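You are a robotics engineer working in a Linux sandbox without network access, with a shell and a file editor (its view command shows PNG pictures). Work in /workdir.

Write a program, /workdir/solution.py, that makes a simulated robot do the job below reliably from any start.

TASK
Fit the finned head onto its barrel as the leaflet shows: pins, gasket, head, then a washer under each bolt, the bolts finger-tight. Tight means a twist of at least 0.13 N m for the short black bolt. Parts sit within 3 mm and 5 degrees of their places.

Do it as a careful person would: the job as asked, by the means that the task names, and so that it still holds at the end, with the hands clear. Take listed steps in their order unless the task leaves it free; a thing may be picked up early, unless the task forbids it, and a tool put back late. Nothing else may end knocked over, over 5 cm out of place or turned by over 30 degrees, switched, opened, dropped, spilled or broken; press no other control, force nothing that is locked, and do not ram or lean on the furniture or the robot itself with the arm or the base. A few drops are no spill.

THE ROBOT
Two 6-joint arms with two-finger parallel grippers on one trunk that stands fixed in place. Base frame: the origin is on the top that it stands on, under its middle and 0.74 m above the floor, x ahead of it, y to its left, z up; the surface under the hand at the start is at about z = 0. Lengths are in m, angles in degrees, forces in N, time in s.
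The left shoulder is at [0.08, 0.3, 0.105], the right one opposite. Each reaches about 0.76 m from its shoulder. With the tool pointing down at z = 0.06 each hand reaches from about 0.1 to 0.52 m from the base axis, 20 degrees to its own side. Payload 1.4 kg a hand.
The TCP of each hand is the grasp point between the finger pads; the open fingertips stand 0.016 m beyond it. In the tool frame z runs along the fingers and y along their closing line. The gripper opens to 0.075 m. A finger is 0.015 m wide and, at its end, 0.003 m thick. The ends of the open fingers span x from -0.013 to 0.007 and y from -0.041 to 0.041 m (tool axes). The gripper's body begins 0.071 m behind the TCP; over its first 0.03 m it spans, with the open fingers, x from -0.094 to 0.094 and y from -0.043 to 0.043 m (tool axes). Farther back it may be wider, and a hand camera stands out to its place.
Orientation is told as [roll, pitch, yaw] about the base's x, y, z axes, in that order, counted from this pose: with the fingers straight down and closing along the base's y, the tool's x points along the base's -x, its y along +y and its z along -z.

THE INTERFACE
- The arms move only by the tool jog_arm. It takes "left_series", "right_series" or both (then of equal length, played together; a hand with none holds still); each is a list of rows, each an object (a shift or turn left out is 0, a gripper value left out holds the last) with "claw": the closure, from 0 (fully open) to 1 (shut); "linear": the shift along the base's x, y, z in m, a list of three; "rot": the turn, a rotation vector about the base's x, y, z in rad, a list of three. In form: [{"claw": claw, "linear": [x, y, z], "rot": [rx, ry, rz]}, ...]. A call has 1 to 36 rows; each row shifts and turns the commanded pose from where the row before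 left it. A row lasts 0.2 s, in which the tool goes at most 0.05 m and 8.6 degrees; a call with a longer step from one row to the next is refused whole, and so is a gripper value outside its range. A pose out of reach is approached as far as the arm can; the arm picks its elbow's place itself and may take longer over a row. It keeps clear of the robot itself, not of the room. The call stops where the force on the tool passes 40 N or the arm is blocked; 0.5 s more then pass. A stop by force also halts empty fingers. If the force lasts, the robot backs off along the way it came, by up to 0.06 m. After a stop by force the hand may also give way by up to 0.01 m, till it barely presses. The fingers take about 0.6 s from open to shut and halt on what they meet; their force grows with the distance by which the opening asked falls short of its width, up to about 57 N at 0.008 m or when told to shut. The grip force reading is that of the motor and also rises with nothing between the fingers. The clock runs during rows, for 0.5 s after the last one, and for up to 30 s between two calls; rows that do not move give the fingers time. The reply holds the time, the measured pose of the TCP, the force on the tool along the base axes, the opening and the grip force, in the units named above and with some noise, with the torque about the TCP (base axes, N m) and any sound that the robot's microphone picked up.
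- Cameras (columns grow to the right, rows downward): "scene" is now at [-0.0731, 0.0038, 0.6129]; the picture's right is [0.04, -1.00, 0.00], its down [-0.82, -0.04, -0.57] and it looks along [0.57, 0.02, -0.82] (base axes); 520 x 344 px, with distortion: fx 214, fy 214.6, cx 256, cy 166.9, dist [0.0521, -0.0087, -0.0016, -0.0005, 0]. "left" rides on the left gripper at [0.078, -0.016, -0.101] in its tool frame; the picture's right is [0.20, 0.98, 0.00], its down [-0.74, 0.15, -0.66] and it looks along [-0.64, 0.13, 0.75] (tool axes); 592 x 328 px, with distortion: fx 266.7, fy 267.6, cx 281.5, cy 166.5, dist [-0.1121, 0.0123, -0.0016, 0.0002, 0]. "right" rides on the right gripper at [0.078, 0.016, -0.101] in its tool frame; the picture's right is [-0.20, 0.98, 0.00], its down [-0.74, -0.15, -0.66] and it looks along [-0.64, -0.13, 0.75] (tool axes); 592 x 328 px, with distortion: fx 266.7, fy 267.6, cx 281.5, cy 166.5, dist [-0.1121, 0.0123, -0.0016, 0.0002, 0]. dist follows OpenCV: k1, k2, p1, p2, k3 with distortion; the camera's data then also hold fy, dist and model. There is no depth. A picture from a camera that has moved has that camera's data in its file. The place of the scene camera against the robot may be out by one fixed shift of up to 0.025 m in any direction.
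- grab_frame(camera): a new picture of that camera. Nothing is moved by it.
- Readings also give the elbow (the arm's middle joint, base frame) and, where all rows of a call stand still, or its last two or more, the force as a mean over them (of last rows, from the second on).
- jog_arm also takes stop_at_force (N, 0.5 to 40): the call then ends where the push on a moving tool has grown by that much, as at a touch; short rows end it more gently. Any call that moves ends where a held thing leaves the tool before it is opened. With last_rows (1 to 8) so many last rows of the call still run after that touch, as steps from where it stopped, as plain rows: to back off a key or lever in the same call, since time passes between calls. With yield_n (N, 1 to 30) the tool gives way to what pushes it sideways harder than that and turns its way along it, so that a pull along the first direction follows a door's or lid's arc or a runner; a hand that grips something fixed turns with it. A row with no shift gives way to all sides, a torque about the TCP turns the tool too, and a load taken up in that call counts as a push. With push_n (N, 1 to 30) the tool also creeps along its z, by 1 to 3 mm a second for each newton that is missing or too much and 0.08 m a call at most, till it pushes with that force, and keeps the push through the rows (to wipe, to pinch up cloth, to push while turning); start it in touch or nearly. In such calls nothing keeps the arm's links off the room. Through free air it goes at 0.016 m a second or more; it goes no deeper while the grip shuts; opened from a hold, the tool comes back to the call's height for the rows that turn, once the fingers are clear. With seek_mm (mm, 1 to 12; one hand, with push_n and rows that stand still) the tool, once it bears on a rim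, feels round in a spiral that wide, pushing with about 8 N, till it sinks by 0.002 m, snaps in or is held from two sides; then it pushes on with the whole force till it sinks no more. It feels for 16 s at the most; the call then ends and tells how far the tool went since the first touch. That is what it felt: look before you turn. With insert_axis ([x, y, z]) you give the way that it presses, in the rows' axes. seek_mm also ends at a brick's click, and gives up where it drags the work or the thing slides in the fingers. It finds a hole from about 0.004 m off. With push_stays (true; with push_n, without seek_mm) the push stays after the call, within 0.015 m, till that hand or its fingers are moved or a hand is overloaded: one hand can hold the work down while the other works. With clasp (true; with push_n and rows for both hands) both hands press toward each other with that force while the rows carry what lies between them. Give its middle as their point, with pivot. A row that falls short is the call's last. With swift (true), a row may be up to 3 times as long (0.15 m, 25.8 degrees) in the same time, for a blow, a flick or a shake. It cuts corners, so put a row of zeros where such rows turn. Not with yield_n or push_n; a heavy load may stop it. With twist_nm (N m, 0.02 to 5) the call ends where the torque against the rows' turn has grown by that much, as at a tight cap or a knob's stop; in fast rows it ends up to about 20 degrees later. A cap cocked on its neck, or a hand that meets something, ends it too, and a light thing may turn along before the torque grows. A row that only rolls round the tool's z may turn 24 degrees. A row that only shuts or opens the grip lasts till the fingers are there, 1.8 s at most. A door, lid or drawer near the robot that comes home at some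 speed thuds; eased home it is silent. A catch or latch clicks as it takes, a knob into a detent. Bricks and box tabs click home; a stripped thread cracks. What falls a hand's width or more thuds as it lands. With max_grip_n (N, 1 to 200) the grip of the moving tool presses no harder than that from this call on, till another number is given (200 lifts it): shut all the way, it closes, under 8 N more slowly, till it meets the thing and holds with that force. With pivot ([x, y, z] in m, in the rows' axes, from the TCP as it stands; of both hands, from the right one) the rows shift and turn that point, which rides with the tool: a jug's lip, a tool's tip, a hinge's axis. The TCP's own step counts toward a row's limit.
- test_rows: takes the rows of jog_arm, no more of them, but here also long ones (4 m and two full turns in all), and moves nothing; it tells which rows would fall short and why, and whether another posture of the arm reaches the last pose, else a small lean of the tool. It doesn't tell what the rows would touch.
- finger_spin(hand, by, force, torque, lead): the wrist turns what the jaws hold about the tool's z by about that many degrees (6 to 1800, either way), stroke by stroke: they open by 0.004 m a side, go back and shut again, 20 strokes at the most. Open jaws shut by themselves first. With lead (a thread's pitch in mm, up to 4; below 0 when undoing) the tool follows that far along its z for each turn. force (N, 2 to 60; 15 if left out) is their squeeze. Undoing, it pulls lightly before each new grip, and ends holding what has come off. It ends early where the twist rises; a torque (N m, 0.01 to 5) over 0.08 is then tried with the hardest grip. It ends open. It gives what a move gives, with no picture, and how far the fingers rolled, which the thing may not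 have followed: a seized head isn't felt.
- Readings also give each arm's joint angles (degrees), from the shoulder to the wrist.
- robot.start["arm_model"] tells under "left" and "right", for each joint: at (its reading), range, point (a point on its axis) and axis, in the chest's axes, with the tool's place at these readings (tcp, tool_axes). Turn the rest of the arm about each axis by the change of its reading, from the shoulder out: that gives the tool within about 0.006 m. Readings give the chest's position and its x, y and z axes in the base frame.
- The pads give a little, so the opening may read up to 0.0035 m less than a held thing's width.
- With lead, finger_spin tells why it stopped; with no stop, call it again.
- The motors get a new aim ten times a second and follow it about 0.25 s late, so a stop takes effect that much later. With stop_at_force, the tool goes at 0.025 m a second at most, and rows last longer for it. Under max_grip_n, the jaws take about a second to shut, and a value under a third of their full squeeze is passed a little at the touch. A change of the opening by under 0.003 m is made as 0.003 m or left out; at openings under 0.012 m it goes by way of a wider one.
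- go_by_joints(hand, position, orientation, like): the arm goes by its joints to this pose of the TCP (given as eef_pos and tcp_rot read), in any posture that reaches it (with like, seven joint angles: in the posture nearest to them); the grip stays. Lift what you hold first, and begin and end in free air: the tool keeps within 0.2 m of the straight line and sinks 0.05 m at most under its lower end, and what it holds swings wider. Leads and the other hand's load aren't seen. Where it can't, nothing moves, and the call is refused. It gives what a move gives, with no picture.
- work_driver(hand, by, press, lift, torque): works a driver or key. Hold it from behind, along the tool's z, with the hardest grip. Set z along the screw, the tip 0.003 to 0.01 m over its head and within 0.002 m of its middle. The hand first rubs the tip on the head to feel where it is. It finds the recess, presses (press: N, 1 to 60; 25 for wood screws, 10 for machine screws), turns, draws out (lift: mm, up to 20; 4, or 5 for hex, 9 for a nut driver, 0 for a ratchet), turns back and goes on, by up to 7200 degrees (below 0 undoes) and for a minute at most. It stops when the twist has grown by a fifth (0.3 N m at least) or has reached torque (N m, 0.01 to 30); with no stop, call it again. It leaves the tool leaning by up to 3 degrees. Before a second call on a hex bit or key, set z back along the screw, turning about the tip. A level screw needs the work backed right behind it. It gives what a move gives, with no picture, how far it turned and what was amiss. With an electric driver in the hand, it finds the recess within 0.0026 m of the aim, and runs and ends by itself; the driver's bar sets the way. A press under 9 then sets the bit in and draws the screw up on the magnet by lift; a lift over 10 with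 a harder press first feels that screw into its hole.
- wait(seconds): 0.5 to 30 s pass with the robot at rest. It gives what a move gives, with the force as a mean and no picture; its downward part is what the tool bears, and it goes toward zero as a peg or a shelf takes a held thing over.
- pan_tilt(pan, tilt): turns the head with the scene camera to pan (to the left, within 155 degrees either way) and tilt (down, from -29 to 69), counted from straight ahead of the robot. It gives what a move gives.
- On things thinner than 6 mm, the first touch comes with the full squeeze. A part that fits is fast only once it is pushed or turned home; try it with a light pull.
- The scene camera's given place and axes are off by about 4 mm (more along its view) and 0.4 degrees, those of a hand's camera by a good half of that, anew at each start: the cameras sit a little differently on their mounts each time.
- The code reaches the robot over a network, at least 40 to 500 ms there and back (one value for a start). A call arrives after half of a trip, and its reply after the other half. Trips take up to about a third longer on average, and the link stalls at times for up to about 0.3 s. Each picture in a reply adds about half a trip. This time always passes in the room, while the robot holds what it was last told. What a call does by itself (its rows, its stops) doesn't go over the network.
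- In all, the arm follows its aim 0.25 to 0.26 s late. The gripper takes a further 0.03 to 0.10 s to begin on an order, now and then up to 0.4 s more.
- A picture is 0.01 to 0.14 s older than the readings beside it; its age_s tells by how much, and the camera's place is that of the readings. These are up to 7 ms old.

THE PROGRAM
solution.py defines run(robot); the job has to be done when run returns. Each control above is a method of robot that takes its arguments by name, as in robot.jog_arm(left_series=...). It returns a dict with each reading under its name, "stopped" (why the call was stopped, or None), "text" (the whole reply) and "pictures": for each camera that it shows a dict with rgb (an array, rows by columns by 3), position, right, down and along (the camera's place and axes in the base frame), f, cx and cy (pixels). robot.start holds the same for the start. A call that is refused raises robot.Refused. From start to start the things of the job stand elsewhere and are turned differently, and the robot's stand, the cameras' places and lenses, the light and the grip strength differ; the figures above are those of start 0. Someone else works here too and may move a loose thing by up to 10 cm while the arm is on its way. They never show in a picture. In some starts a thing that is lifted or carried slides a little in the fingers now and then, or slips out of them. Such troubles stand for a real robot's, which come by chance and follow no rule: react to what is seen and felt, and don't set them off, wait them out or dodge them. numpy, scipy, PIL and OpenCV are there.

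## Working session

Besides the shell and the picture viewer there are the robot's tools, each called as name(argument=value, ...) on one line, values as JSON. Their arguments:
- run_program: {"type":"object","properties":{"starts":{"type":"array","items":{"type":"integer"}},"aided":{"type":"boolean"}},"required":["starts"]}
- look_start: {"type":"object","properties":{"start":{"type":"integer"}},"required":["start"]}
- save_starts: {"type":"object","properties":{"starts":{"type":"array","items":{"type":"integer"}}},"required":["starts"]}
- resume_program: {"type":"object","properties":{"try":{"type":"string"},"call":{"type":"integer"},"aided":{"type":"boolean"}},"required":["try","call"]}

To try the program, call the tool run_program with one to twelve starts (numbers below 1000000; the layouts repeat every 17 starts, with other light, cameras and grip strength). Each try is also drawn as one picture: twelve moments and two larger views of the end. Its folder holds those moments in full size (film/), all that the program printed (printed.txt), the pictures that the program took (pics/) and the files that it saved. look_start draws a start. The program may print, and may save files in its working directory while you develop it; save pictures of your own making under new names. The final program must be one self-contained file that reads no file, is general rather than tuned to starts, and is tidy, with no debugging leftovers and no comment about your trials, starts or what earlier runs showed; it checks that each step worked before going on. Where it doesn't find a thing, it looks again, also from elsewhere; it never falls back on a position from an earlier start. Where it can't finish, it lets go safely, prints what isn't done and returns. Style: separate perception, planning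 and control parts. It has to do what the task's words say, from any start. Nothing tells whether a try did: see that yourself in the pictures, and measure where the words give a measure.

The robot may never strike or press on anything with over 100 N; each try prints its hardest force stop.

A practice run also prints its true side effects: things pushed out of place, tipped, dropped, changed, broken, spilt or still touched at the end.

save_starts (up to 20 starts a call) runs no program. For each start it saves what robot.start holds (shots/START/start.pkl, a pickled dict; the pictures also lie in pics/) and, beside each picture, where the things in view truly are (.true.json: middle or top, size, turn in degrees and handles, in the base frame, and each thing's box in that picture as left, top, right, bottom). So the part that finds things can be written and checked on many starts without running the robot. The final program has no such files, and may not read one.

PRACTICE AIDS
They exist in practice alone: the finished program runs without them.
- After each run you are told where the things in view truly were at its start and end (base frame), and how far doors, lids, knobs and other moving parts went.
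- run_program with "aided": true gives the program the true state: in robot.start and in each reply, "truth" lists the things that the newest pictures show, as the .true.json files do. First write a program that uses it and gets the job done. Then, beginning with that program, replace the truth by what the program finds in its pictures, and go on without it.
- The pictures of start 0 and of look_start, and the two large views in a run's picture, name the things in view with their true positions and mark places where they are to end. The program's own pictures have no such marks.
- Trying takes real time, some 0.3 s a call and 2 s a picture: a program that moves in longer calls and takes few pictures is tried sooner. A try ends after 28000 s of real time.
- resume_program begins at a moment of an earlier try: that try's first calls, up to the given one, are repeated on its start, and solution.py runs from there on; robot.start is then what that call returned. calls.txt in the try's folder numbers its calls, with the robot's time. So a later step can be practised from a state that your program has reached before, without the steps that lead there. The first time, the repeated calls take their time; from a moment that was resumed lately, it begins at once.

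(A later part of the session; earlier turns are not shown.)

```bash
cd /workdir; python3 -c "
import json
for i in range(17):
  for c in ['scene','left','right']:
    t=json.load(open(f'shots/{i}/pics/000_{c}.true.json'))['things']
    for o in t:
        if 'size' not in o or (o['name']=='locating pin' and i in (9,10,11,15,16)) or set(o)-{'name','centre','size','yaw','tilt','foot_top_z','box'}: print(i,c,o)
"; ls runs/*; python3 -c "
import cv2,numpy as np
for c in ['left','right']:
  ims=[cv2.imread(f'/workdir/shots/{i}/pics/000_{c}.png') for i in range(12)]
  cv2.imwrite(f'/workdir/v/{c}.png',np.vstack([np.hstack(ims[i*3:i*3+3]) for i in range(4)]))
"
```

```text
9 scene {'name': 'locating pin', 'centre': [0.347, 0.345, 0.02], 'size': [0.01, 0.01, 0.024], 'yaw': 155.0, 'tilt': 0, 'foot_top_z': [0.008, 0.032], 'box': [146, 176, 152, 183]}
9 scene {'name': 'white wiping cloth', 'centre': [0.204, -0.623, 0.018], 'corners': [[0.153, -0.537, 0.01], [0.174, -0.715, 0.016], [0.267, -0.704, 0.007], [0.24, -0.493, 0.001]], 'top_z': 0.055, 'own_corners': [[0.245, -0.707, 0.001], [0.168, -0.67, 0.001], [0.157, -0.623, 0.001], [0.24, -0.493, 0.001]], 'lies_open': 0.3, 'box': [505, 262, 531, 291]}
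9 left {'name': 'locating pin', 'centre': [0.347, 0.345, 0.02], 'size': [0.01, 0.01, 0.024], 'yaw': 155.0, 'tilt': 0, 'foot_top_z': [0.008, 0.032], 'box': [370, 28, 393, 52]}
9 left {'name': 'white wiping cloth', 'centre': [0.204, -0.623, 0.018], 'corners': [[0.153, -0.537, 0.01], [0.174, -0.715, 0.016], [0.267, -0.704, 0.007], [0.24, -0.493, 0.001]], 'top_z': 0.055, 'own_corners': [[0.245, -0.707, 0.001], [0.168, -0.67, 0.001], [0.157, -0.623, 0.001], [0.24, -0.493, 0.001]], 'lies_open': 0.3}
9 right {'name': 'locating pin', 'centre': [0.347, 0.345, 0.02], 'size': [0.01, 0.01, 0.024], 'yaw': 155.0, 'tilt': 0, 'foot_top_z': [0.008, 0.032]}
9 right {'name': 'white wiping cloth', 'centre': [0.204, -0.623, 0.018], 'corners': [[0.153, -0.537, 0.01], [0.174, -0.715, 0.016], [0.267, -0.704, 0.007], [0.24, -0.493, 0.001]], 'top_z': 0.055, 'own_corners': [[0.245, -0.707, 0.001], [0.168, -0.67, 0.001], [0.157, -0.623, 0.001], [0.24, -0.493, 0.001]], 'lies_open': 0.3}
10 scene {'name': 'white wiping cloth', 'centre': [0.254, -0.623, 0.018], 'corners': [[0.203, -0.537, 0.01], [0.224, -0.715, 0.016], [0.317, -0.704, 0.007], [0.29, -0.493, 0.001]], 'top_z': 0.055, 'own_corners': [[0.295, -0.707, 0.001], [0.218, -0.67, 0.001], [0.207, -0.623, 0.001], [0.29, -0.493, 0.001]], 'lies_open': 0.3, 'box': [453, 183, 532, 225]}
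10 left {'name': 'white wiping cloth', 'centre': [0.254, -0.623, 0.018], 'corners': [[0.203, -0.537, 0.01], [0.224, -0.715, 0.016], [0.317, -0.704, 0.007], [0.29, -0.493, 0.001]], 'top_z': 0.055, 'own_corners': [[0.295, -0.707, 0.001], [0.218, -0.67, 0.001], [0.207, -0.623, 0.001], [0.29, -0.493, 0.001]], 'lies_open': 0.3}
10 right {'name': 'white wiping cloth', 'centre': [0.254, -0.623, 0.018], 'corners': [[0.203, -0.537, 0.01], [0.224, -0.715, 0.016], [0.317, -0.704, 0.007], [0.29, -0.493, 0.001]], 'top_z': 0.055, 'own_corners': [[0.295, -0.707, 0.001], [0.218, -0.67, 0.001], [0.207, -0.623, 0.001], [0.29, -0.493, 0.001]], 'lies_open': 0.3, 'box': [-40, -18, 29, 90]}
11 scene {'name': 'locating pin', 'centre': [0.381, 0.377, 0.012], 'size': [0.01, 0.01, 0.024], 'yaw': -3.0, 'tilt': 0, 'foot_top_z': [0.0, 0.024]}
11 scene {'name': 'white wiping cloth', 'centre': [0.254, -0.673, 0.018], 'corners': [[0.203, -0.587, 0.01], [0.224, -0.765, 0.016], [0.317, -0.754, 0.007], [0.29, -0.543, 0.001]], 'top_z': 0.055, 'own_corners': [[0.295, -0.757, 0.001], [0.218, -0.72, 0.001], [0.207, -0.673, 0.001], [0.29, -0.543, 0.001]], 'lies_open': 0.3, 'box': [411, 144, 498, 181]}
11 left {'name': 'locating pin', 'centre': [0.381, 0.377, 0.012], 'size': [0.01, 0.01, 0.024], 'yaw': -3.0, 'tilt': 0, 'foot_top_z': [0.0, 0.024], 'box': [383, 75, 406, 99]}
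11 left {'name': 'white wiping cloth', 'centre': [0.254, -0.673, 0.018], 'corners': [[0.203, -0.587, 0.01], [0.224, -0.765, 0.016], [0.317, -0.754, 0.007], [0.29, -0.543, 0.001]], 'top_z': 0.055, 'own_corners': [[0.295, -0.757, 0.001], [0.218, -0.72, 0.001], [0.207, -0.673, 0.001], [0.29, -0.543, 0.001]], 'lies_open': 0.3}
11 right {'name': 'locating pin', 'centre': [0.381, 0.377, 0.012], 'size': [0.01, 0.01, 0.024], 'yaw': -3.0, 'tilt': 0, 'foot_top_z': [0.0, 0.024]}
11 right {'name': 'white wiping cloth', 'centre': [0.254, -0.673, 0.018], 'corners': [[0.203, -0.587, 0.01], [0.224, -0.765, 0.016], [0.317, -0.754, 0.007], [0.29, -0.543, 0.001]], 'top_z': 0.055, 'own_corners': [[0.295, -0.757, 0.001], [0.218, -0.72, 0.001], [0.207, -0.673, 0.001], [0.29, -0.543, 0.001]], 'lies_open': 0.3, 'box': [-40, 3, 10, 90]}
16 scene {'name': 'locating pin', 'centre': [0.373, 0.444, 0.012], 'size': [0.01, 0.01, 0.024], 'yaw': -118.0, 'tilt': 0, 'foot_top_z': [0.0, 0.024]}
16 scene {'name': 'white wiping cloth', 'centre': [0.304, -0.623, 0.018], 'corners': [[0.253, -0.537, 0.01], [0.274, -0.715, 0.016], [0.367, -0.704, 0.007], [0.34, -0.493, 0.001]], 'top_z': 0.055, 'own_corners': [[0.345, -0.707, 0.001], [0.268, -0.67, 0.001], [0.257, -0.623, 0.001], [0.34, -0.493, 0.001]], 'lies_open': 0.3, 'box': [460, 206, 532, 250]}
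16 left {'name': 'locating pin', 'centre': [0.373, 0.444, 0.012], 'size': [0.01, 0.01, 0.024], 'yaw': -118.0, 'tilt': 0, 'foot_top_z': [0.0, 0.024], 'box': [445, 84, 470, 106]}
16 left {'name': 'white wiping cloth', 'centre': [0.304, -0.623, 0.018], 'corners': [[0.253, -0.537, 0.01], [0.274, -0.715, 0.016], [0.367, -0.704, 0.007], [0.34, -0.493, 0.001]], 'top_z': 0.055, 'own_corners': [[0.345, -0.707, 0.001], [0.268, -0.67, 0.001], [0.257, -0.623, 0.001], [0.34, -0.493, 0.001]], 'lies_open': 0.3}
16 right {'name': 'locating pin', 'centre': [0.373, 0.444, 0.012], 'size': [0.01, 0.01, 0.024], 'yaw': -118.0, 'tilt': 0, 'foot_top_z': [0.0, 0.024]}
16 right {'name': 'white wiping cloth', 'centre': [0.304, -0.623, 0.018], 'corners': [[0.253, -0.537, 0.01], [0.274, -0.715, 0.016], [0.367, -0.704, 0.007], [0.34, -0.493, 0.001]], 'top_z': 0.055, 'own_corners': [[0.345, -0.707, 0.001], [0.268, -0.67, 0.001], [0.257, -0.623, 0.001], [0.34, -0.493, 0.001]], 'lies_open': 0.3, 'box': [-40, -18, 49, 96]}
pics
```

View /workdir/v/left.png

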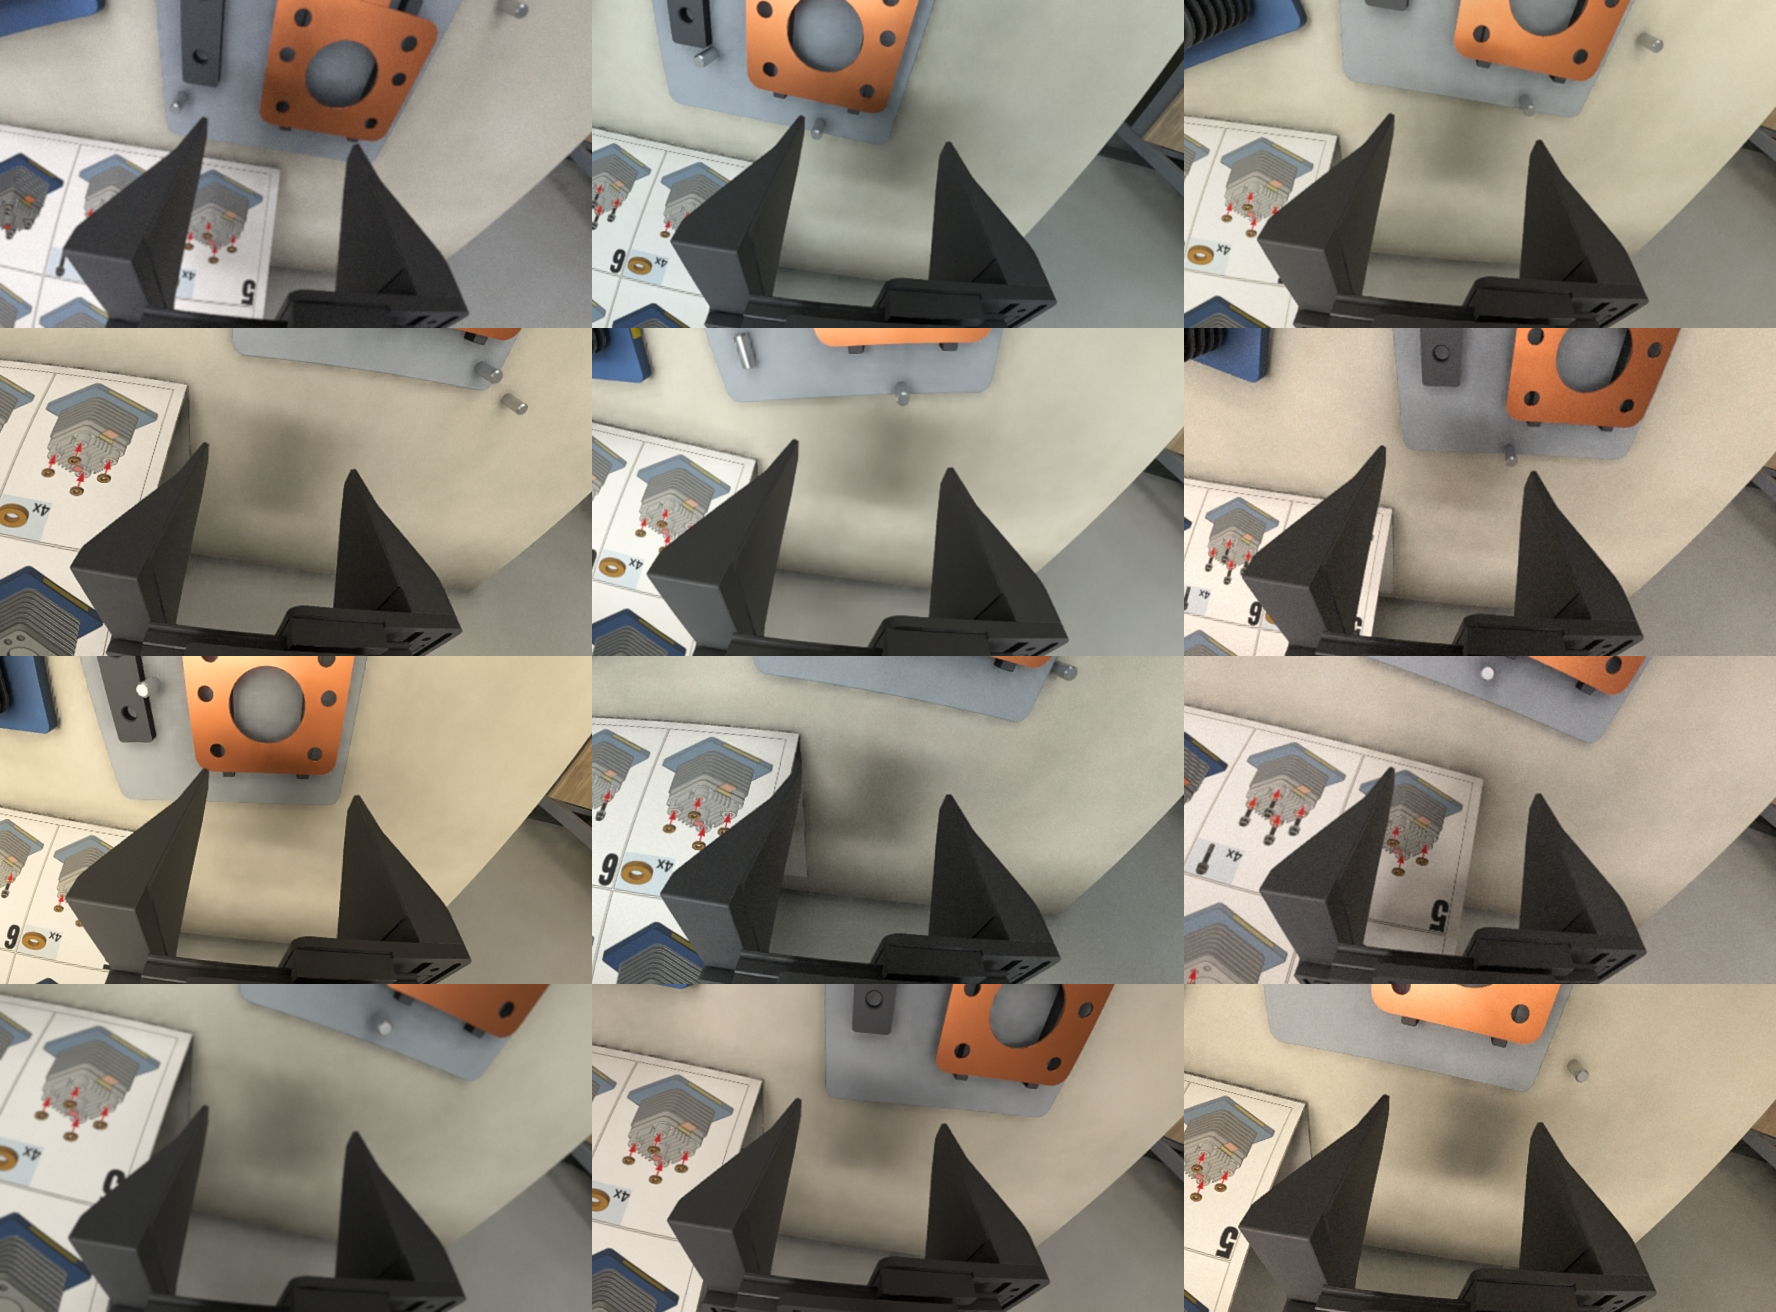

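View /workdir/v/right.png

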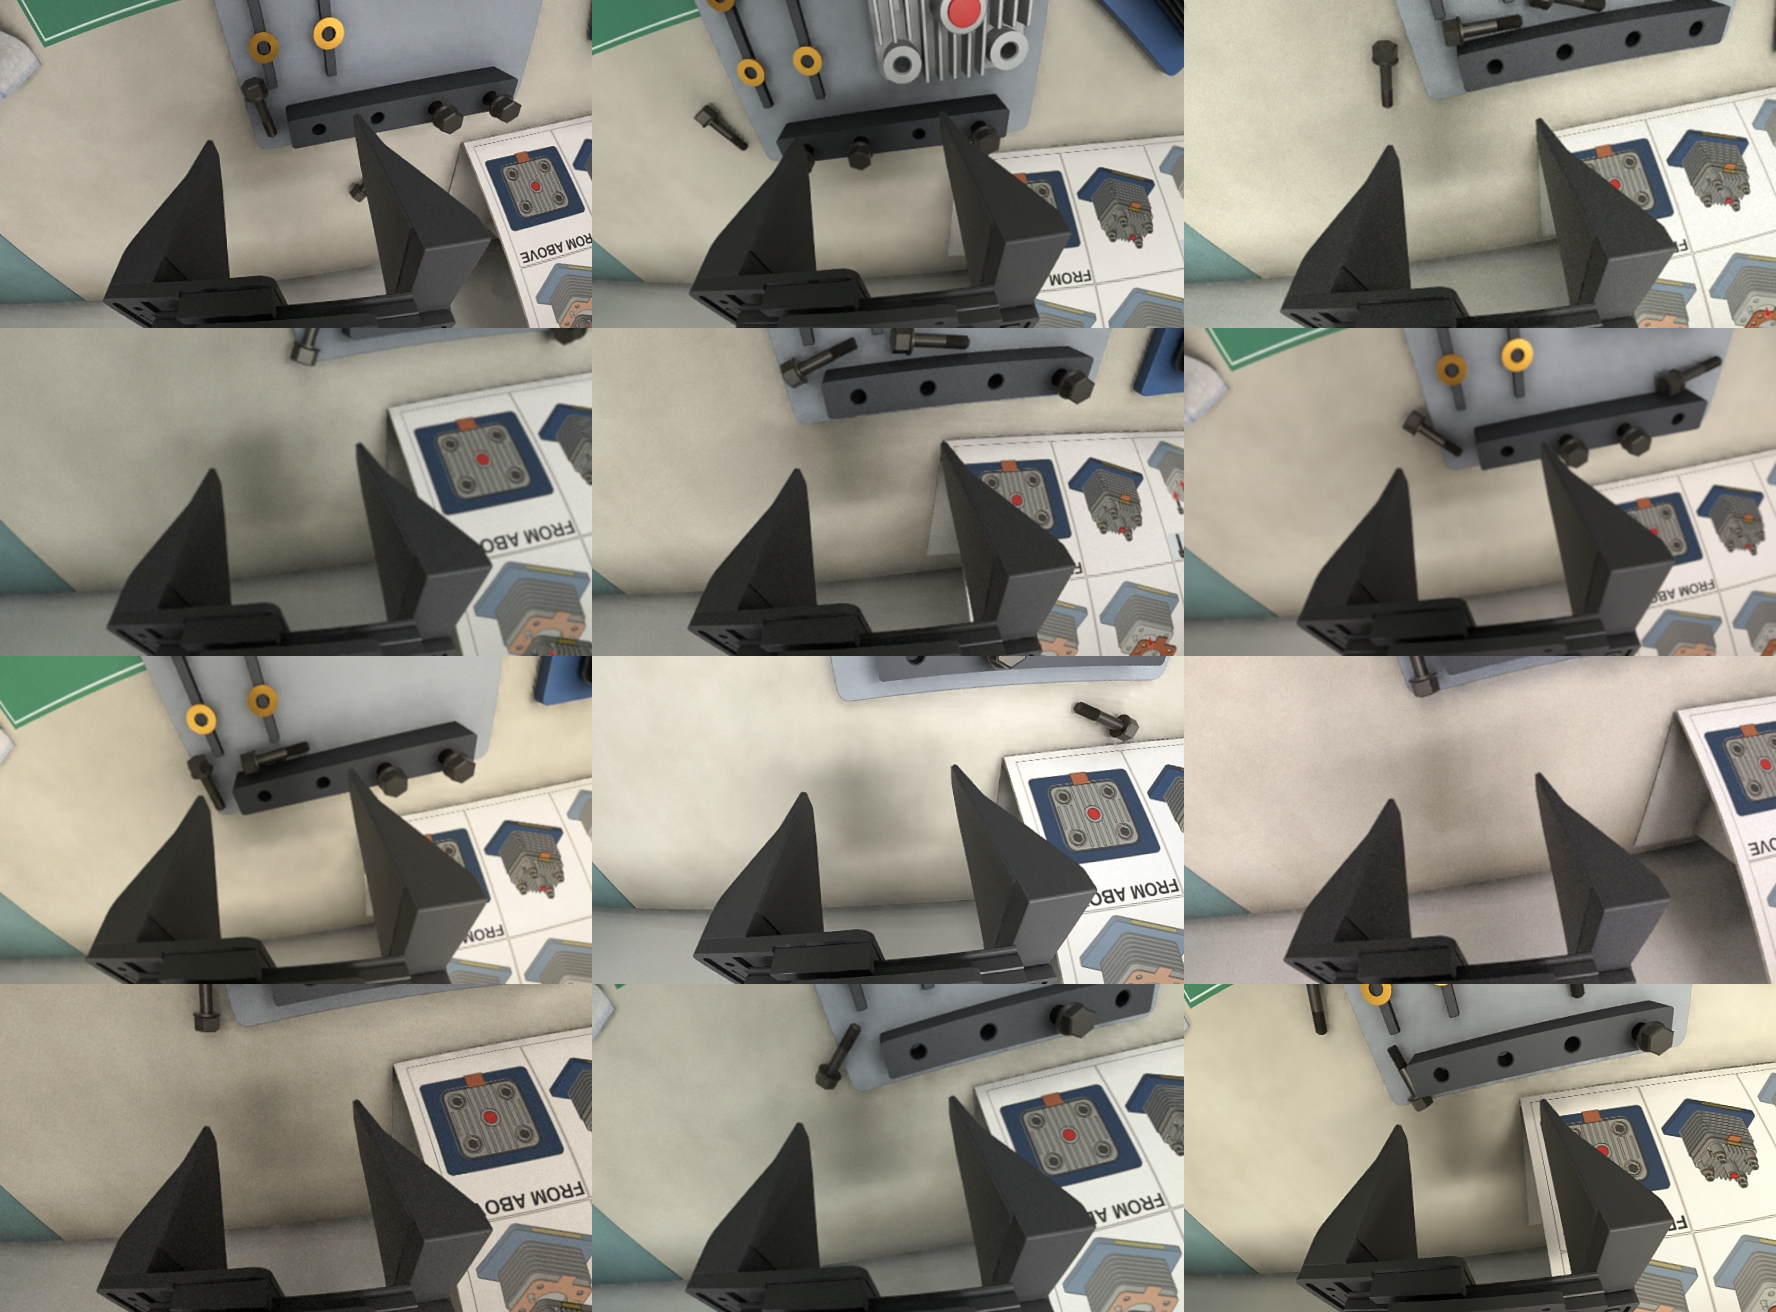

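```bash
mkdir -p /workdir/dev && cd /workdir/dev && cat > base0.py <<'EOF'
import numpy as np, cv2, pickle, time
from scipy.spatial.transform import Rotation as Rot
R0=np.diag([-1.,1,-1])
def rpy2R(r): return Rot.from_euler('xyz',r,degrees=True).as_matrix()@R0
def R2rpy(R): return Rot.from_matrix(R@R0).as_euler('xyz',degrees=True)
LOG=[]
class H:
    def __init__(s,robot): s.r=robot; s.last=robot.start; LOG.append(('start',robot.start))
    def call(s,name,**k):
        t=time.time()
        r=getattr(s.r,name)(**k); LOG.append((name,k,r))
        if 'left_eef_pos' in r or 'right_eef_pos' in r: s.last={**s.last,**r}
        return r
    def pose(s,h): return np.array(s.last[h+'_eef_pos']),rpy2R(s.last[h+'_tcp_rot'])
    def rel(s,h,d,rv=(0,0,0),claw=None,step=0.03,still=0,**k):
        d=np.array(d,float); rv=np.array(rv,float)
        n=int(max(1,np.ceil(np.linalg.norm(d)/step),np.ceil(np.linalg.norm(rv)/np.radians(8))))
        rows=[{'linear':list(d/n),'rot':list(rv/n)} for i in range(n)]+[{} for i in range(still)]
        if claw is not None: rows[0]['claw']=claw
        return s.call('jog_arm',**{h+'_series':rows},**k)
    def go(s,h,p,rpy,**k):
        p0,R=s.pose(h)
        r=s.rel(h,np.array(p)-p0,Rot.from_matrix(rpy2R(rpy)@R.T).as_rotvec(),**k)
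        print(h,'go',np.round(p,4),rpy,'->',r[h+'_eef_pos'],r[h+'_tcp_rot'],r[h+'_joint angles'],r['stopped'],list(r.get('pictures',{})))
        return r
    def save(s): pickle.dump(LOG,open('log.pkl','wb'))
EOF
cat > e1.py <<'EOF'
def run(robot):
    h=H(robot)
    print(robot.start.get('truth'))
    r=h.go('left',[0.36,0.25,0.22],[0,0,0]); print(r['text'])
    r=h.call('grab_frame',camera='left'); print(r.keys(), r['text'])
    # leaflet close-ups
    for y in (0.24,0.15,0.06,-0.03):
        for z in (0.17,0.25):
            h.go('left',[0.44,y,z],[0,-8,0]); h.call('grab_frame',camera='left')
    # barrel
    for p,o in [([0.33,0.064,0.14],[0,0,0]),([0.30,0.064,0.15],[0,30,0]),([0.31,0.064,0.15],[0,20,-60]),([0.31,0.064,0.15],[0,20,60]),([0.25,0.064,0.15],[0,0,0]),([0.36,0.33,0.15],[0,25,0]),([0.37,0.33,0.07],[0,10,0]),([0.30,0.33,0.06],[0,0,0])]:
        h.go('left',p,o); h.call('grab_frame',camera='left')
    h.go('left',[0.3,0.33,0.2],[0,0,0])
    for p,o in [([0.3,-0.15,0.15],[0,25,0]),([0.28,-0.15,0.1],[0,0,0]),([0.22,-0.15,0.09],[0,0,0]),([0.28,-0.15,0.1],[0,0,80]),([0.28,-0.15,0.1],[0,0,-80]),([0.34,-0.27,0.07],[0,10,0]),([0.42,-0.31,0.06],[0,0,0]),([0.42,-0.15,0.1],[0,0,0])]:
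        h.go('right',p,o); h.call('grab_frame',camera='right')
    print(h.call('test_rows',right_series=[{'linear':[0.5,0,0]}])['text'])
    h.save()
EOF
cat base0.py e1.py > ../solution.py
```

```text
(no output)
```

run_program(starts=[0], aided=true)

```text
start 0: the program ran to its end; ended at 50 s after 52 calls; force stops 0; side effects: none; picture: runs/003_start0/film.png
truly, at the start (base frame, m): finned cylinder barrel middle [0.321, 0.064, 0.045], turned -163.0 degrees; locating pin middle [0.311, 0.442, 0.012], turned -25.0 degrees; locating pin middle [0.44, 0.215, 0.02], turned 163.0 degrees; copper head gasket middle [0.379, 0.336, 0.023], turned -89.0 degrees; finned cylinder head middle [0.279, -0.151, 0.036], turned 166.0 degrees; thick washer middle [0.313, -0.247, 0.018], turned -90.0 degrees; thick washer middle [0.313, -0.297, 0.018], turned -90.0 degrees; thick washer middle [0.373, -0.247, 0.018], turned -90.0 degrees; thick washer middle [0.373, -0.297, 0.018], turned -90.0 degrees; short black bolt middle [0.443, -0.116, 0.037], turned -90.0 degrees; short black bolt middle [0.443, -0.166, 0.037], turned -90.0 degrees; short black bolt middle [0.425, -0.31, 0.016], turned 56.0 degrees; short black bolt middle [0.54, -0.212, 0.008], turned 44.0 degrees; gasket board middle [0.378, 0.301, 0.011], turned -89.0 degrees; bolt board middle [0.368, -0.191, 0.019], turned -90.0 degrees; leaflet middle [0.609, 0.106, 0.133], turned -89.0 degrees
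truly, at the end (base frame, m): finned cylinder barrel middle [0.321, 0.064, 0.045], turned -163.0 degrees; locating pin middle [0.311, 0.442, 0.012], turned -25.0 degrees; copper head gasket middle [0.379, 0.336, 0.023], turned -89.0 degrees; finned cylinder head middle [0.279, -0.151, 0.036], turned 166.0 degrees; thick washer middle [0.313, -0.247, 0.018], turned -90.0 degrees; thick washer middle [0.313, -0.297, 0.018], turned -90.0 degrees; thick washer middle [0.373, -0.247, 0.018], turned -90.0 degrees; thick washer middle [0.373, -0.297, 0.018], turned -90.0 degrees; short black bolt middle [0.443, -0.116, 0.037], turned -90.0 degrees; short black bolt middle [0.443, -0.166, 0.037], turned -90.0 degrees; short black bolt middle [0.425, -0.31, 0.016], turned 56.0 degrees; short black bolt middle [0.54, -0.212, 0.008], turned 44.0 degrees; bolt board middle [0.368, -0.191, 0.019], turned -90.0 degrees; gasket board middle [0.378, 0.301, 0.011], turned -89.0 degrees; leaflet middle [0.609, 0.106, 0.133], turned -89.0 degrees
3] [19.5, 33.0, 0.0, 49.4, 88.1, 92.7, 19.5] None []
left go [0.33  0.064 0.14 ] [0, 0, 0] -> [0.3348, 0.0653, 0.1324] [1.5, 0.4, -0.2] [36.8, 29.9, 0.0, 65.1, 86.2, 91.0, 36.6] None []
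left go [0.3   0.064 0.15 ] [0, 30, 0] -> [0.3303, 0.0653, 0.1338] [1.2, 1.8, 0.0] [36.7, 30.0, 0.0, 64.9, 87.3, 89.9, 36.7] None []
left go [0.31  0.064 0.15 ] [0, 20, -60] -> [0.329, 0.0649, 0.1341] [0.9, 2.2, -0.3] [36.7, 30.0, 0.0, 64.9, 87.4, 89.4, 36.4] None []
left go [0.31  0.064 0.15 ] [0, 20, 60] -> [0.3054, 0.0643, 0.1496] [-0.1, 18.6, 56.4] [27.8, 14.6, 0.0, 87.7, 79.6, 71.5, 83.9] None []
left go [0.25  0.064 0.15 ] [0, 0, 0] -> [0.2518, 0.061, 0.151] [-1.9, 2.6, 5.0] [43.3, 13.9, 0.0, 83.6, 82.8, 86.8, 48.4] None []
left go [0.36 0.33 0.15] [0, 25, 0] -> [0.2889, 0.1404, 0.1532] [-1.0, 6.6, 1.9] [27.9, 14.5, 0.0, 83.3, 87.4, 85.9, 29.7] None []
left go [0.37 0.33 0.07] [0, 10, 0] -> [0.3591, 0.3302, 0.0695] [-0.5, 11.8, 0.7] [-4.9, 28.0, 0.0, 85.4, 78.4, 90.3, -4.2] None []
left go [0.3  0.33 0.06] [0, 0, 0] -> [0.3031, 0.3323, 0.0625] [0.2, 2.1, -1.1] [-6.0, 7.3, 0.0, 111.5, 63.2, 90.5, -7.1] None []
left go [0.3  0.33 0.2 ] [0, 0, 0] -> [0.3101, 0.3325, 0.1808] [0.7, -2.7, -1.1] [-5.9, 3.9, 0.0, 87.4, 85.9, 90.4, -7.0] None []
right go [ 0.3  -0.15  0.15] [0, 25, 0] -> [0.3741, -0.256, 0.1302] [0.4, 5.8, 1.0] [6.7, 25.4, 0.0, 73.5, 86.8, 89.0, 5.6] None []
right go [ 0.28 -0.15  0.1 ] [0, 0, 0] -> [0.2762, -0.1526, 0.1036] [-0.3, 3.1, 0.5] [29.0, 8.7, 0.0, 100.6, 73.5, 88.8, 28.4] None []
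right go [ 0.22 -0.15  0.09] [0, 0, 0] -> [0.2204, -0.1483, 0.0912] [0.6, 0.3, -0.5] [36.1, -3.4, 0.0, 115.7, 67.6, 89.3, 36.6] None []
right go [ 0.28 -0.15  0.1 ] [0, 0, 80] -> [0.2773, -0.1527, 0.0971] [-0.8, -1.8, 75.7] [39.6, 4.1, 0.0, 106.5, 67.6, 89.6, -36.1] None []
right go [ 0.28 -0.15  0.1 ] [0, 0, -80] -> [0.283, -0.1416, 0.0981] [1.1, 0.3, -73.6] [26.2, -2.7, 0.0, 113.4, 68.2, 89.9, 99.8] None []
right go [ 0.34 -0.27  0.07] [0, 10, 0] -> [0.3353, -0.2684, 0.071] [-0.3, 8.6, -6.1] [4.2, 19.6, 0.0, 95.9, 73.0, 88.8, 10.1] None []
right go [ 0.42 -0.31  0.06] [0, 0, 0] -> [0.4182, -0.3108, 0.0605] [-0.2, 1.2, 1.8] [-1.2, 31.2, 0.0, 79.6, 70.3, 90.3, -3.0] None []
right go [ 0.42 -0.15  0.1 ] [0, 0, 0] -> [0.4266, -0.1557, 0.1017] [0.4, -1.8, 2.6] [19.6, 36.5, 0.0, 61.4, 80.3, 90.1, 17.1] None []
right hand would fall short: row 1 (row 1: joint 4 at its end (1 is at the shoulder); short by 0.471 m and 0.0 degrees; no clear posture reaches the last pose from here)
```

```bash
cd /workdir; ls runs/003_start0 runs/003_start0/pics | head -30; head -c 5000 runs/003_start0/printed.txt | tail -c 2200; grep " go " runs/003_start0/printed.txt | head -10; head -5 runs/003_start0/calls.txt
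cat > dev/kin.py <<'EOF'
import numpy as np, pickle
from scipy.spatial.transform import Rotation as Rot
s=pickle.load(open('/workdir/shots/0/start.pkl','rb'))
def fk(m,q):
    R=np.eye(3);t=np.zeros(3)
    for i in range(7):
        a=np.array(m['axis'][i])
        if not a.any(): continue
        a=a/np.linalg.norm(a)
        Ri=Rot.from_rotvec(a*np.radians(q[i]-m['at'][i])).as_matrix(); p=np.array(m['point'][i])
        t=t+R@(p-Ri@p); R=R@Ri
    return R@m['tcp']+t+[0,0,0.105], R@np.array(m['tool_axes']).T
if __name__=='__main__':
    m=s['arm_model']['right']
    for q2 in range(-30,70,5):
        out=[]
        for tilt in (0,5,10,15,20,30,45):
            p,R=fk(m,[0,q2,0,180-tilt-88-q2,88,90,0]); out.append((round(float(p[0]-0.06),3),round(float(p[2]),3)))
        print(q2,out)
    # zero pose
    for i in range(7): print(m['point'][i])
EOF
python3 dev/kin.py
```

```text
runs/003_start0:
calls.txt
film
film.png
log.pkl
pics
printed.txt
solution.py

runs/003_start0/pics:
000_left.json
000_left.png
000_right.json
000_right.png
000_scene.json
000_scene.png
002_left.json
002_left.png
004_left.json
004_left.png
006_left.json
006_left.png
009_left.json
009_left.png
011_left.json
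011_left.png
013_left.json
013_left.png
015_left.json
015_left.png
ached as far as the arm can: row 2 (row 2: joint 4 at its end (1 is at the shoulder); short by 0.008 m and 0.0 degrees)
right_eef_pos: [0.3974, -0.2938, 0.1252]
right_tcp_rot: [0.8, 0.7, -0.2]
right_wrist_force: [0.7, 0.2, -0.3]
right_wrist_torque: [0.01, 0.0, 0.01]
right_gripper_width: 0.075
right_gripper_force: 0.1
right_joint angles: [0.5, 25.3, 0.0, 73.6, 81.7, 89.2, 0.8]
right_elbow: [0.1929, -0.2991, 0.3439]
left joints allow a turn about the tool's z of: [120.0, -120.0]
chest position: [0.0001, -0.0001, 0.1049]
chest axes: [[1.0, 0.0, 0.0], [0.0, 1.0, 0.0], [0.0, 0.0, 1.0]]
head pan, tilt: [2.5, 55.1]
dict_keys(['stopped', 'text', 'taken', 'truth', 'pictures']) taken
left go [0.44 0.24 0.17] [0, -8, 0] -> [0.4293, 0.2389, 0.1792] [-0.5, -8.3, 0.0] [8.7, 28.3, 0.0, 55.6, 87.8, 90.7, 8.7] None []
left go [0.44 0.24 0.25] [0, -8, 0] -> [0.4298, 0.2391, 0.18] [-0.4, -8.6, 0.4] [8.7, 28.3, 0.0, 55.3, 87.8, 91.0, 9.1] None []
left go [0.44 0.15 0.17] [0, -8, 0] -> [0.43, 0.2061, 0.1744] [-0.2, -8.3, -0.4] [13.5, 30.2, 0.0, 53.8, 87.9, 91.6, 12.9] None []
left go [0.44 0.15 0.25] [0, -8, 0] -> [0.4331, 0.2053, 0.1766] [-0.2, -8.9, 0.1] [13.5, 30.5, 0.0, 52.8, 88.0, 91.9, 13.5] None []
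left go [0.44 0.06 0.17] [0, -8, 0] -> [0.4326, 0.1755, 0.1723] [-0.3, -9.0, -0.3] [17.6, 32.4, 0.0, 50.8, 88.1, 92.4, 17.1] None []
left go [0.44 0.06 0.25] [0, -8, 0] -> [0.4326, 0.1751, 0.1723] [-0.2, -9.2, 0.2] [17.7, 32.4, 0.0, 50.8, 88.0, 92.6, 17.6] None []
left go [ 0.44 -0.03  0.17] [0, -8, 0] -> [0.4299, 0.1652, 0.1725] [-0.4, -9.2, 0.1] [19.1, 32.4, 0.0, 50.7, 88.0, 92.6, 18.9] None []
left go [ 0.44 -0.03  0.25] [0, -8, 0] -> [0.4323, 0.1605, 0.1736] [-0.7, -9.8, 0.3] [19.5, 33.0, 0.0, 49.4, 88.1, 92.7, 19.5] None []
left go [0.33  0.064 0.14 ] [0, 0, 0] -> [0.3348, 0.0653, 0.1324] [1.5, 0.4, -0.2] [36.8, 29.9, 0.0, 65.1, 86.2, 91.0, 36.6] None []
left go [0.3   0.064 0.15 ] [0, 30, 0] -> [0.3303, 0.0653, 0.1338] [1.2, 1.8, 0.0] [36.7, 30.0, 0.0, 64.9, 87.3, 89.9, 36.7] None []
left go [0.31  0.064 0.15 ] [0, 20, -60] -> [0.329, 0.0649, 0.1341] [0.9, 2.2, -0.3] [36.7, 30.0, 0.0, 64.9, 87.4, 89.4, 36.4] None []
left go [0.31  0.064 0.15 ] [0, 20, 60] -> [0.3054, 0.0643, left go [0.36 0.25 0.22] [0, 0, 0] -> [0.3837, 0.2781, 0.1506] [-0.6, 0.5, -0.5] [3.2, 22.7, 0.0, 71.5, 86.3, 89.3, 2.7] None []
left go [0.44 0.24 0.17] [0, -8, 0] -> [0.4293, 0.2389, 0.1792] [-0.5, -8.3, 0.0] [8.7, 28.3, 0.0, 55.6, 87.8, 90.7, 8.7] None []
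left go [0.44 0.24 0.25] [0, -8, 0] -> [0.4298, 0.2391, 0.18] [-0.4, -8.6, 0.4] [8.7, 28.3, 0.0, 55.3, 87.8, 91.0, 9.1] None []
left go [0.44 0.15 0.17] [0, -8, 0] -> [0.43, 0.2061, 0.1744] [-0.2, -8.3, -0.4] [13.5, 30.2, 0.0, 53.8, 87.9, 91.6, 12.9] None []
left go [0.44 0.15 0.25] [0, -8, 0] -> [0.4331, 0.2053, 0.1766] [-0.2, -8.9, 0.1] [13.5, 30.5, 0.0, 52.8, 88.0, 91.9, 13.5] None []
left go [0.44 0.06 0.17] [0, -8, 0] -> [0.4326, 0.1755, 0.1723] [-0.3, -9.0, -0.3] [17.6, 32.4, 0.0, 50.8, 88.1, 92.4, 17.1] None []
left go [0.44 0.06 0.25] [0, -8, 0] -> [0.4326, 0.1751, 0.1723] [-0.2, -9.2, 0.2] [17.7, 32.4, 0.0, 50.8, 88.0, 92.6, 17.6] None []
left go [ 0.44 -0.03  0.17] [0, -8, 0] -> [0.4299, 0.1652, 0.1725] [-0.4, -9.2, 0.1] [19.1, 32.4, 0.0, 50.7, 88.0, 92.6, 18.9] None []
left go [ 0.44 -0.03  0.25] [0, -8, 0] -> [0.4323, 0.1605, 0.1736] [-0.7, -9.8, 0.3] [19.5, 33.0, 0.0, 49.4, 88.1, 92.7, 19.5] None []
left go [0.33  0.064 0.14 ] [0, 0, 0] -> [0.3348, 0.0653, 0.1324] [1.5, 0.4, -0.2] [36.8, 29.9, 0.0, 65.1, 86.2, 91.0, 36.6] None []
1 1.1 s jog_arm
2 1.3 s grab_frame
3 2.7 s jog_arm
4 2.9 s grab_frame
5 3.9 s jog_arm
-30 [(0.091, 0.145), (0.107, 0.163), (0.121, 0.183), (0.133, 0.204), (0.143, 0.226), (0.158, 0.272), (0.165, 0.344)]
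-25 [(0.111, 0.155), (0.127, 0.174), (0.141, 0.194), (0.153, 0.214), (0.164, 0.236), (0.179, 0.282), (0.185, 0.354)]
-20 [(0.133, 0.164), (0.148, 0.183), (0.162, 0.202), (0.175, 0.223), (0.185, 0.245), (0.2, 0.291), (0.207, 0.363)]
-15 [(0.155, 0.171), (0.17, 0.19), (0.184, 0.209), (0.197, 0.23), (0.207, 0.252), (0.222, 0.298), (0.229, 0.37)]
-10 [(0.177, 0.176), (0.193, 0.195), (0.207, 0.214), (0.219, 0.235), (0.229, 0.257), (0.244, 0.303), (0.251, 0.375)]
-5 [(0.2, 0.179), (0.216, 0.198), (0.23, 0.217), (0.242, 0.238), (0.252, 0.26), (0.267, 0.306), (0.274, 0.378)]
0 [(0.223, 0.18), (0.239, 0.199), (0.253, 0.218), (0.265, 0.239), (0.275, 0.261), (0.29, 0.307), (0.297, 0.379)]
5 [(0.246, 0.179), (0.262, 0.198), (0.276, 0.217), (0.288, 0.238), (0.298, 0.26), (0.313, 0.306), (0.32, 0.378)]
10 [(0.269, 0.176), (0.284, 0.195), (0.298, 0.214), (0.311, 0.235), (0.321, 0.257), (0.336, 0.303), (0.343, 0.375)]
15 [(0.291, 0.171), (0.307, 0.19), (0.321, 0.209), (0.333, 0.23), (0.344, 0.252), (0.359, 0.298), (0.365, 0.37)]
20 [(0.313, 0.164), (0.329, 0.183), (0.343, 0.202), (0.355, 0.223), (0.366, 0.245), (0.38, 0.291), (0.387, 0.363)]
25 [(0.335, 0.155), (0.35, 0.174), (0.364, 0.194), (0.376, 0.214), (0.387, 0.236), (0.402, 0.282), (0.409, 0.354)]
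30 [(0.355, 0.145), (0.371, 0.163), (0.385, 0.183), (0.397, 0.204), (0.407, 0.226), (0.422, 0.272), (0.429, 0.344)]
35 [(0.374, 0.132), (0.39, 0.151), (0.404, 0.17), (0.416, 0.191), (0.427, 0.213), (0.442, 0.259), (0.448, 0.331)]
40 [(0.393, 0.118), (0.408, 0.137), (0.422, 0.156), (0.435, 0.177), (0.445, 0.199), (0.46, 0.245), (0.467, 0.317)]
45 [(0.41, 0.103), (0.425, 0.121), (0.439, 0.141), (0.452, 0.162), (0.462, 0.184), (0.477, 0.23), (0.484, 0.302)]
50 [(0.425, 0.086), (0.441, 0.104), (0.455, 0.124), (0.467, 0.145), (0.478, 0.167), (0.492, 0.213), (0.499, 0.285)]
55 [(0.439, 0.068), (0.455, 0.086), (0.469, 0.106), (0.481, 0.127), (0.492, 0.148), (0.506, 0.194), (0.513, 0.266)]
60 [(0.452, 0.048), (0.467, 0.067), (0.481, 0.086), (0.494, 0.107), (0.504, 0.129), (0.519, 0.175), (0.526, 0.247)]
65 [(0.462, 0.028), (0.478, 0.046), (0.492, 0.066), (0.504, 0.087), (0.515, 0.108), (0.529, 0.154), (0.536, 0.227)]
[0.06, -0.3, -0.0409]
[0.08, -0.2998, 0.0]
[0.08, -0.2998, 0.0]
[0.193, -0.2988, 0.2386]
[0.4443, -0.2967, 0.2598]
[0.4829, -0.2964, 0.1854]
[0.443, -0.2962, 0.1505]
```

```bash
cd /workdir; cat > dev/mont.py <<'EOF'
import sys,cv2,numpy as np,glob,os
# usage: mont.py out cols scale [rot] files...
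out,cols,sc=sys.argv[1],int(sys.argv[2]),float(sys.argv[3]); fs=sys.argv[4:]
rot=fs[0]=='rot'
if rot: fs=fs[1:]
ims=[]
for f in fs:
    im=cv2.imread(f)
    if rot: im=im[::-1,::-1].copy()
    im=cv2.resize(im,None,fx=sc,fy=sc,interpolation=cv2.INTER_CUBIC if sc>1 else cv2.INTER_AREA)
    cv2.putText(im,os.path.basename(f)[:-4],(3,14),0,0.5,(0,0,255),1); ims.append(im)
h=max(i.shape[0] for i in ims); w=max(i.shape[1] for i in ims)
ims=[np.pad(i,((0,h-i.shape[0]),(0,w-i.shape[1]),(0,0))) for i in ims]
while len(ims)%cols: ims.append(np.zeros_like(ims[0]))
cv2.imwrite(out,np.vstack([np.hstack(ims[i:i+cols]) for i in range(0,len(ims),cols)]))
EOF
P=runs/003_start0/pics; ls $P/*.png | xargs -n1 basename | tr '\n' ' '; python3 dev/mont.py v/a.png 3 1 rot $(ls $P/*_left.png | sed -n '3p;9,18p'); python3 dev/mont.py v/b.png 3 1 rot $(ls $P/*_right.png | sed -n '2,9p'); head -c 4300 runs/003_start0/printed.txt | tail -c 1700
```

```text
000_left.png 000_right.png 000_scene.png 002_left.png 004_left.png 006_left.png 009_left.png 011_left.png 013_left.png 015_left.png 018_left.png 020_left.png 022_left.png 024_left.png 027_left.png 029_left.png 032_left.png 034_left.png 036_left.png 039_left.png 042_right.png 045_right.png 047_right.png 049_right.png 052_right.png 054_right.png 056_right.png 059_right.png e: [-0.03, -0.03, -0.06]
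left_gripper_width: 0.075
left_gripper_force: 0.1
left_joint angles: [3.2, 22.7, 0.0, 71.5, 86.3, 89.3, 2.7]
left_elbow: [0.1818, 0.2929, 0.3491]
left hand out of reach, approached as far as the arm can: row 2 (row 2: joint 4 at its end (1 is at the shoulder); short by 0.008 m and 0.0 degrees)
right_eef_pos: [0.3974, -0.2938, 0.1252]
right_tcp_rot: [0.8, 0.7, -0.2]
right_wrist_force: [0.7, 0.2, -0.3]
right_wrist_torque: [0.01, 0.0, 0.01]
right_gripper_width: 0.075
right_gripper_force: 0.1
right_joint angles: [0.5, 25.3, 0.0, 73.6, 81.7, 89.2, 0.8]
right_elbow: [0.1929, -0.2991, 0.3439]
left joints allow a turn about the tool's z of: [120.0, -120.0]
chest position: [0.0001, -0.0001, 0.1049]
chest axes: [[1.0, 0.0, 0.0], [0.0, 1.0, 0.0], [0.0, 0.0, 1.0]]
head pan, tilt: [2.5, 55.1]
dict_keys(['stopped', 'text', 'taken', 'truth', 'pictures']) taken
left go [0.44 0.24 0.17] [0, -8, 0] -> [0.4293, 0.2389, 0.1792] [-0.5, -8.3, 0.0] [8.7, 28.3, 0.0, 55.6, 87.8, 90.7, 8.7] None []
left go [0.44 0.24 0.25] [0, -8, 0] -> [0.4298, 0.2391, 0.18] [-0.4, -8.6, 0.4] [8.7, 28.3, 0.0, 55.3, 87.8, 91.0, 9.1] None []
left go [0.44 0.15 0.17] [0, -8, 0] -> [0.43, 0.2061, 0.1744] [-0.2, -8.3, -0.4] [13.5, 30.2, 0.0, 53.8, 87.9, 91.6, 12.9] None []
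left go [0.44 0.15 0.25] [0, -8, 0] -> [0.4331, 0.2053, 0.1766] [-0.2, -8.9, 0.1] [13.5, 30.5, 0.0, 52.8, 88.0, 91.9, 13.5] None []
left go [0.44 0.06 0.17] [0, -8, 0] -> [0.4326, 0.1755, 0.1723] [-0.3, -9.0, -0.3] [17.6, 32.4, 0.0, 50.8, 88.1, 92.4, 17.1] None []
left go [0.44 0.06 0.25] [0, -8, 0] -> [0.4326, 0.1751, 0.1723] [-0.2, -9.2, 0.2] [17.7, 32.4, 0.0, 50.8, 88.0, 92.6, 17.6] None []
left go [ 0.44 -0.03  0.17] [0,
```

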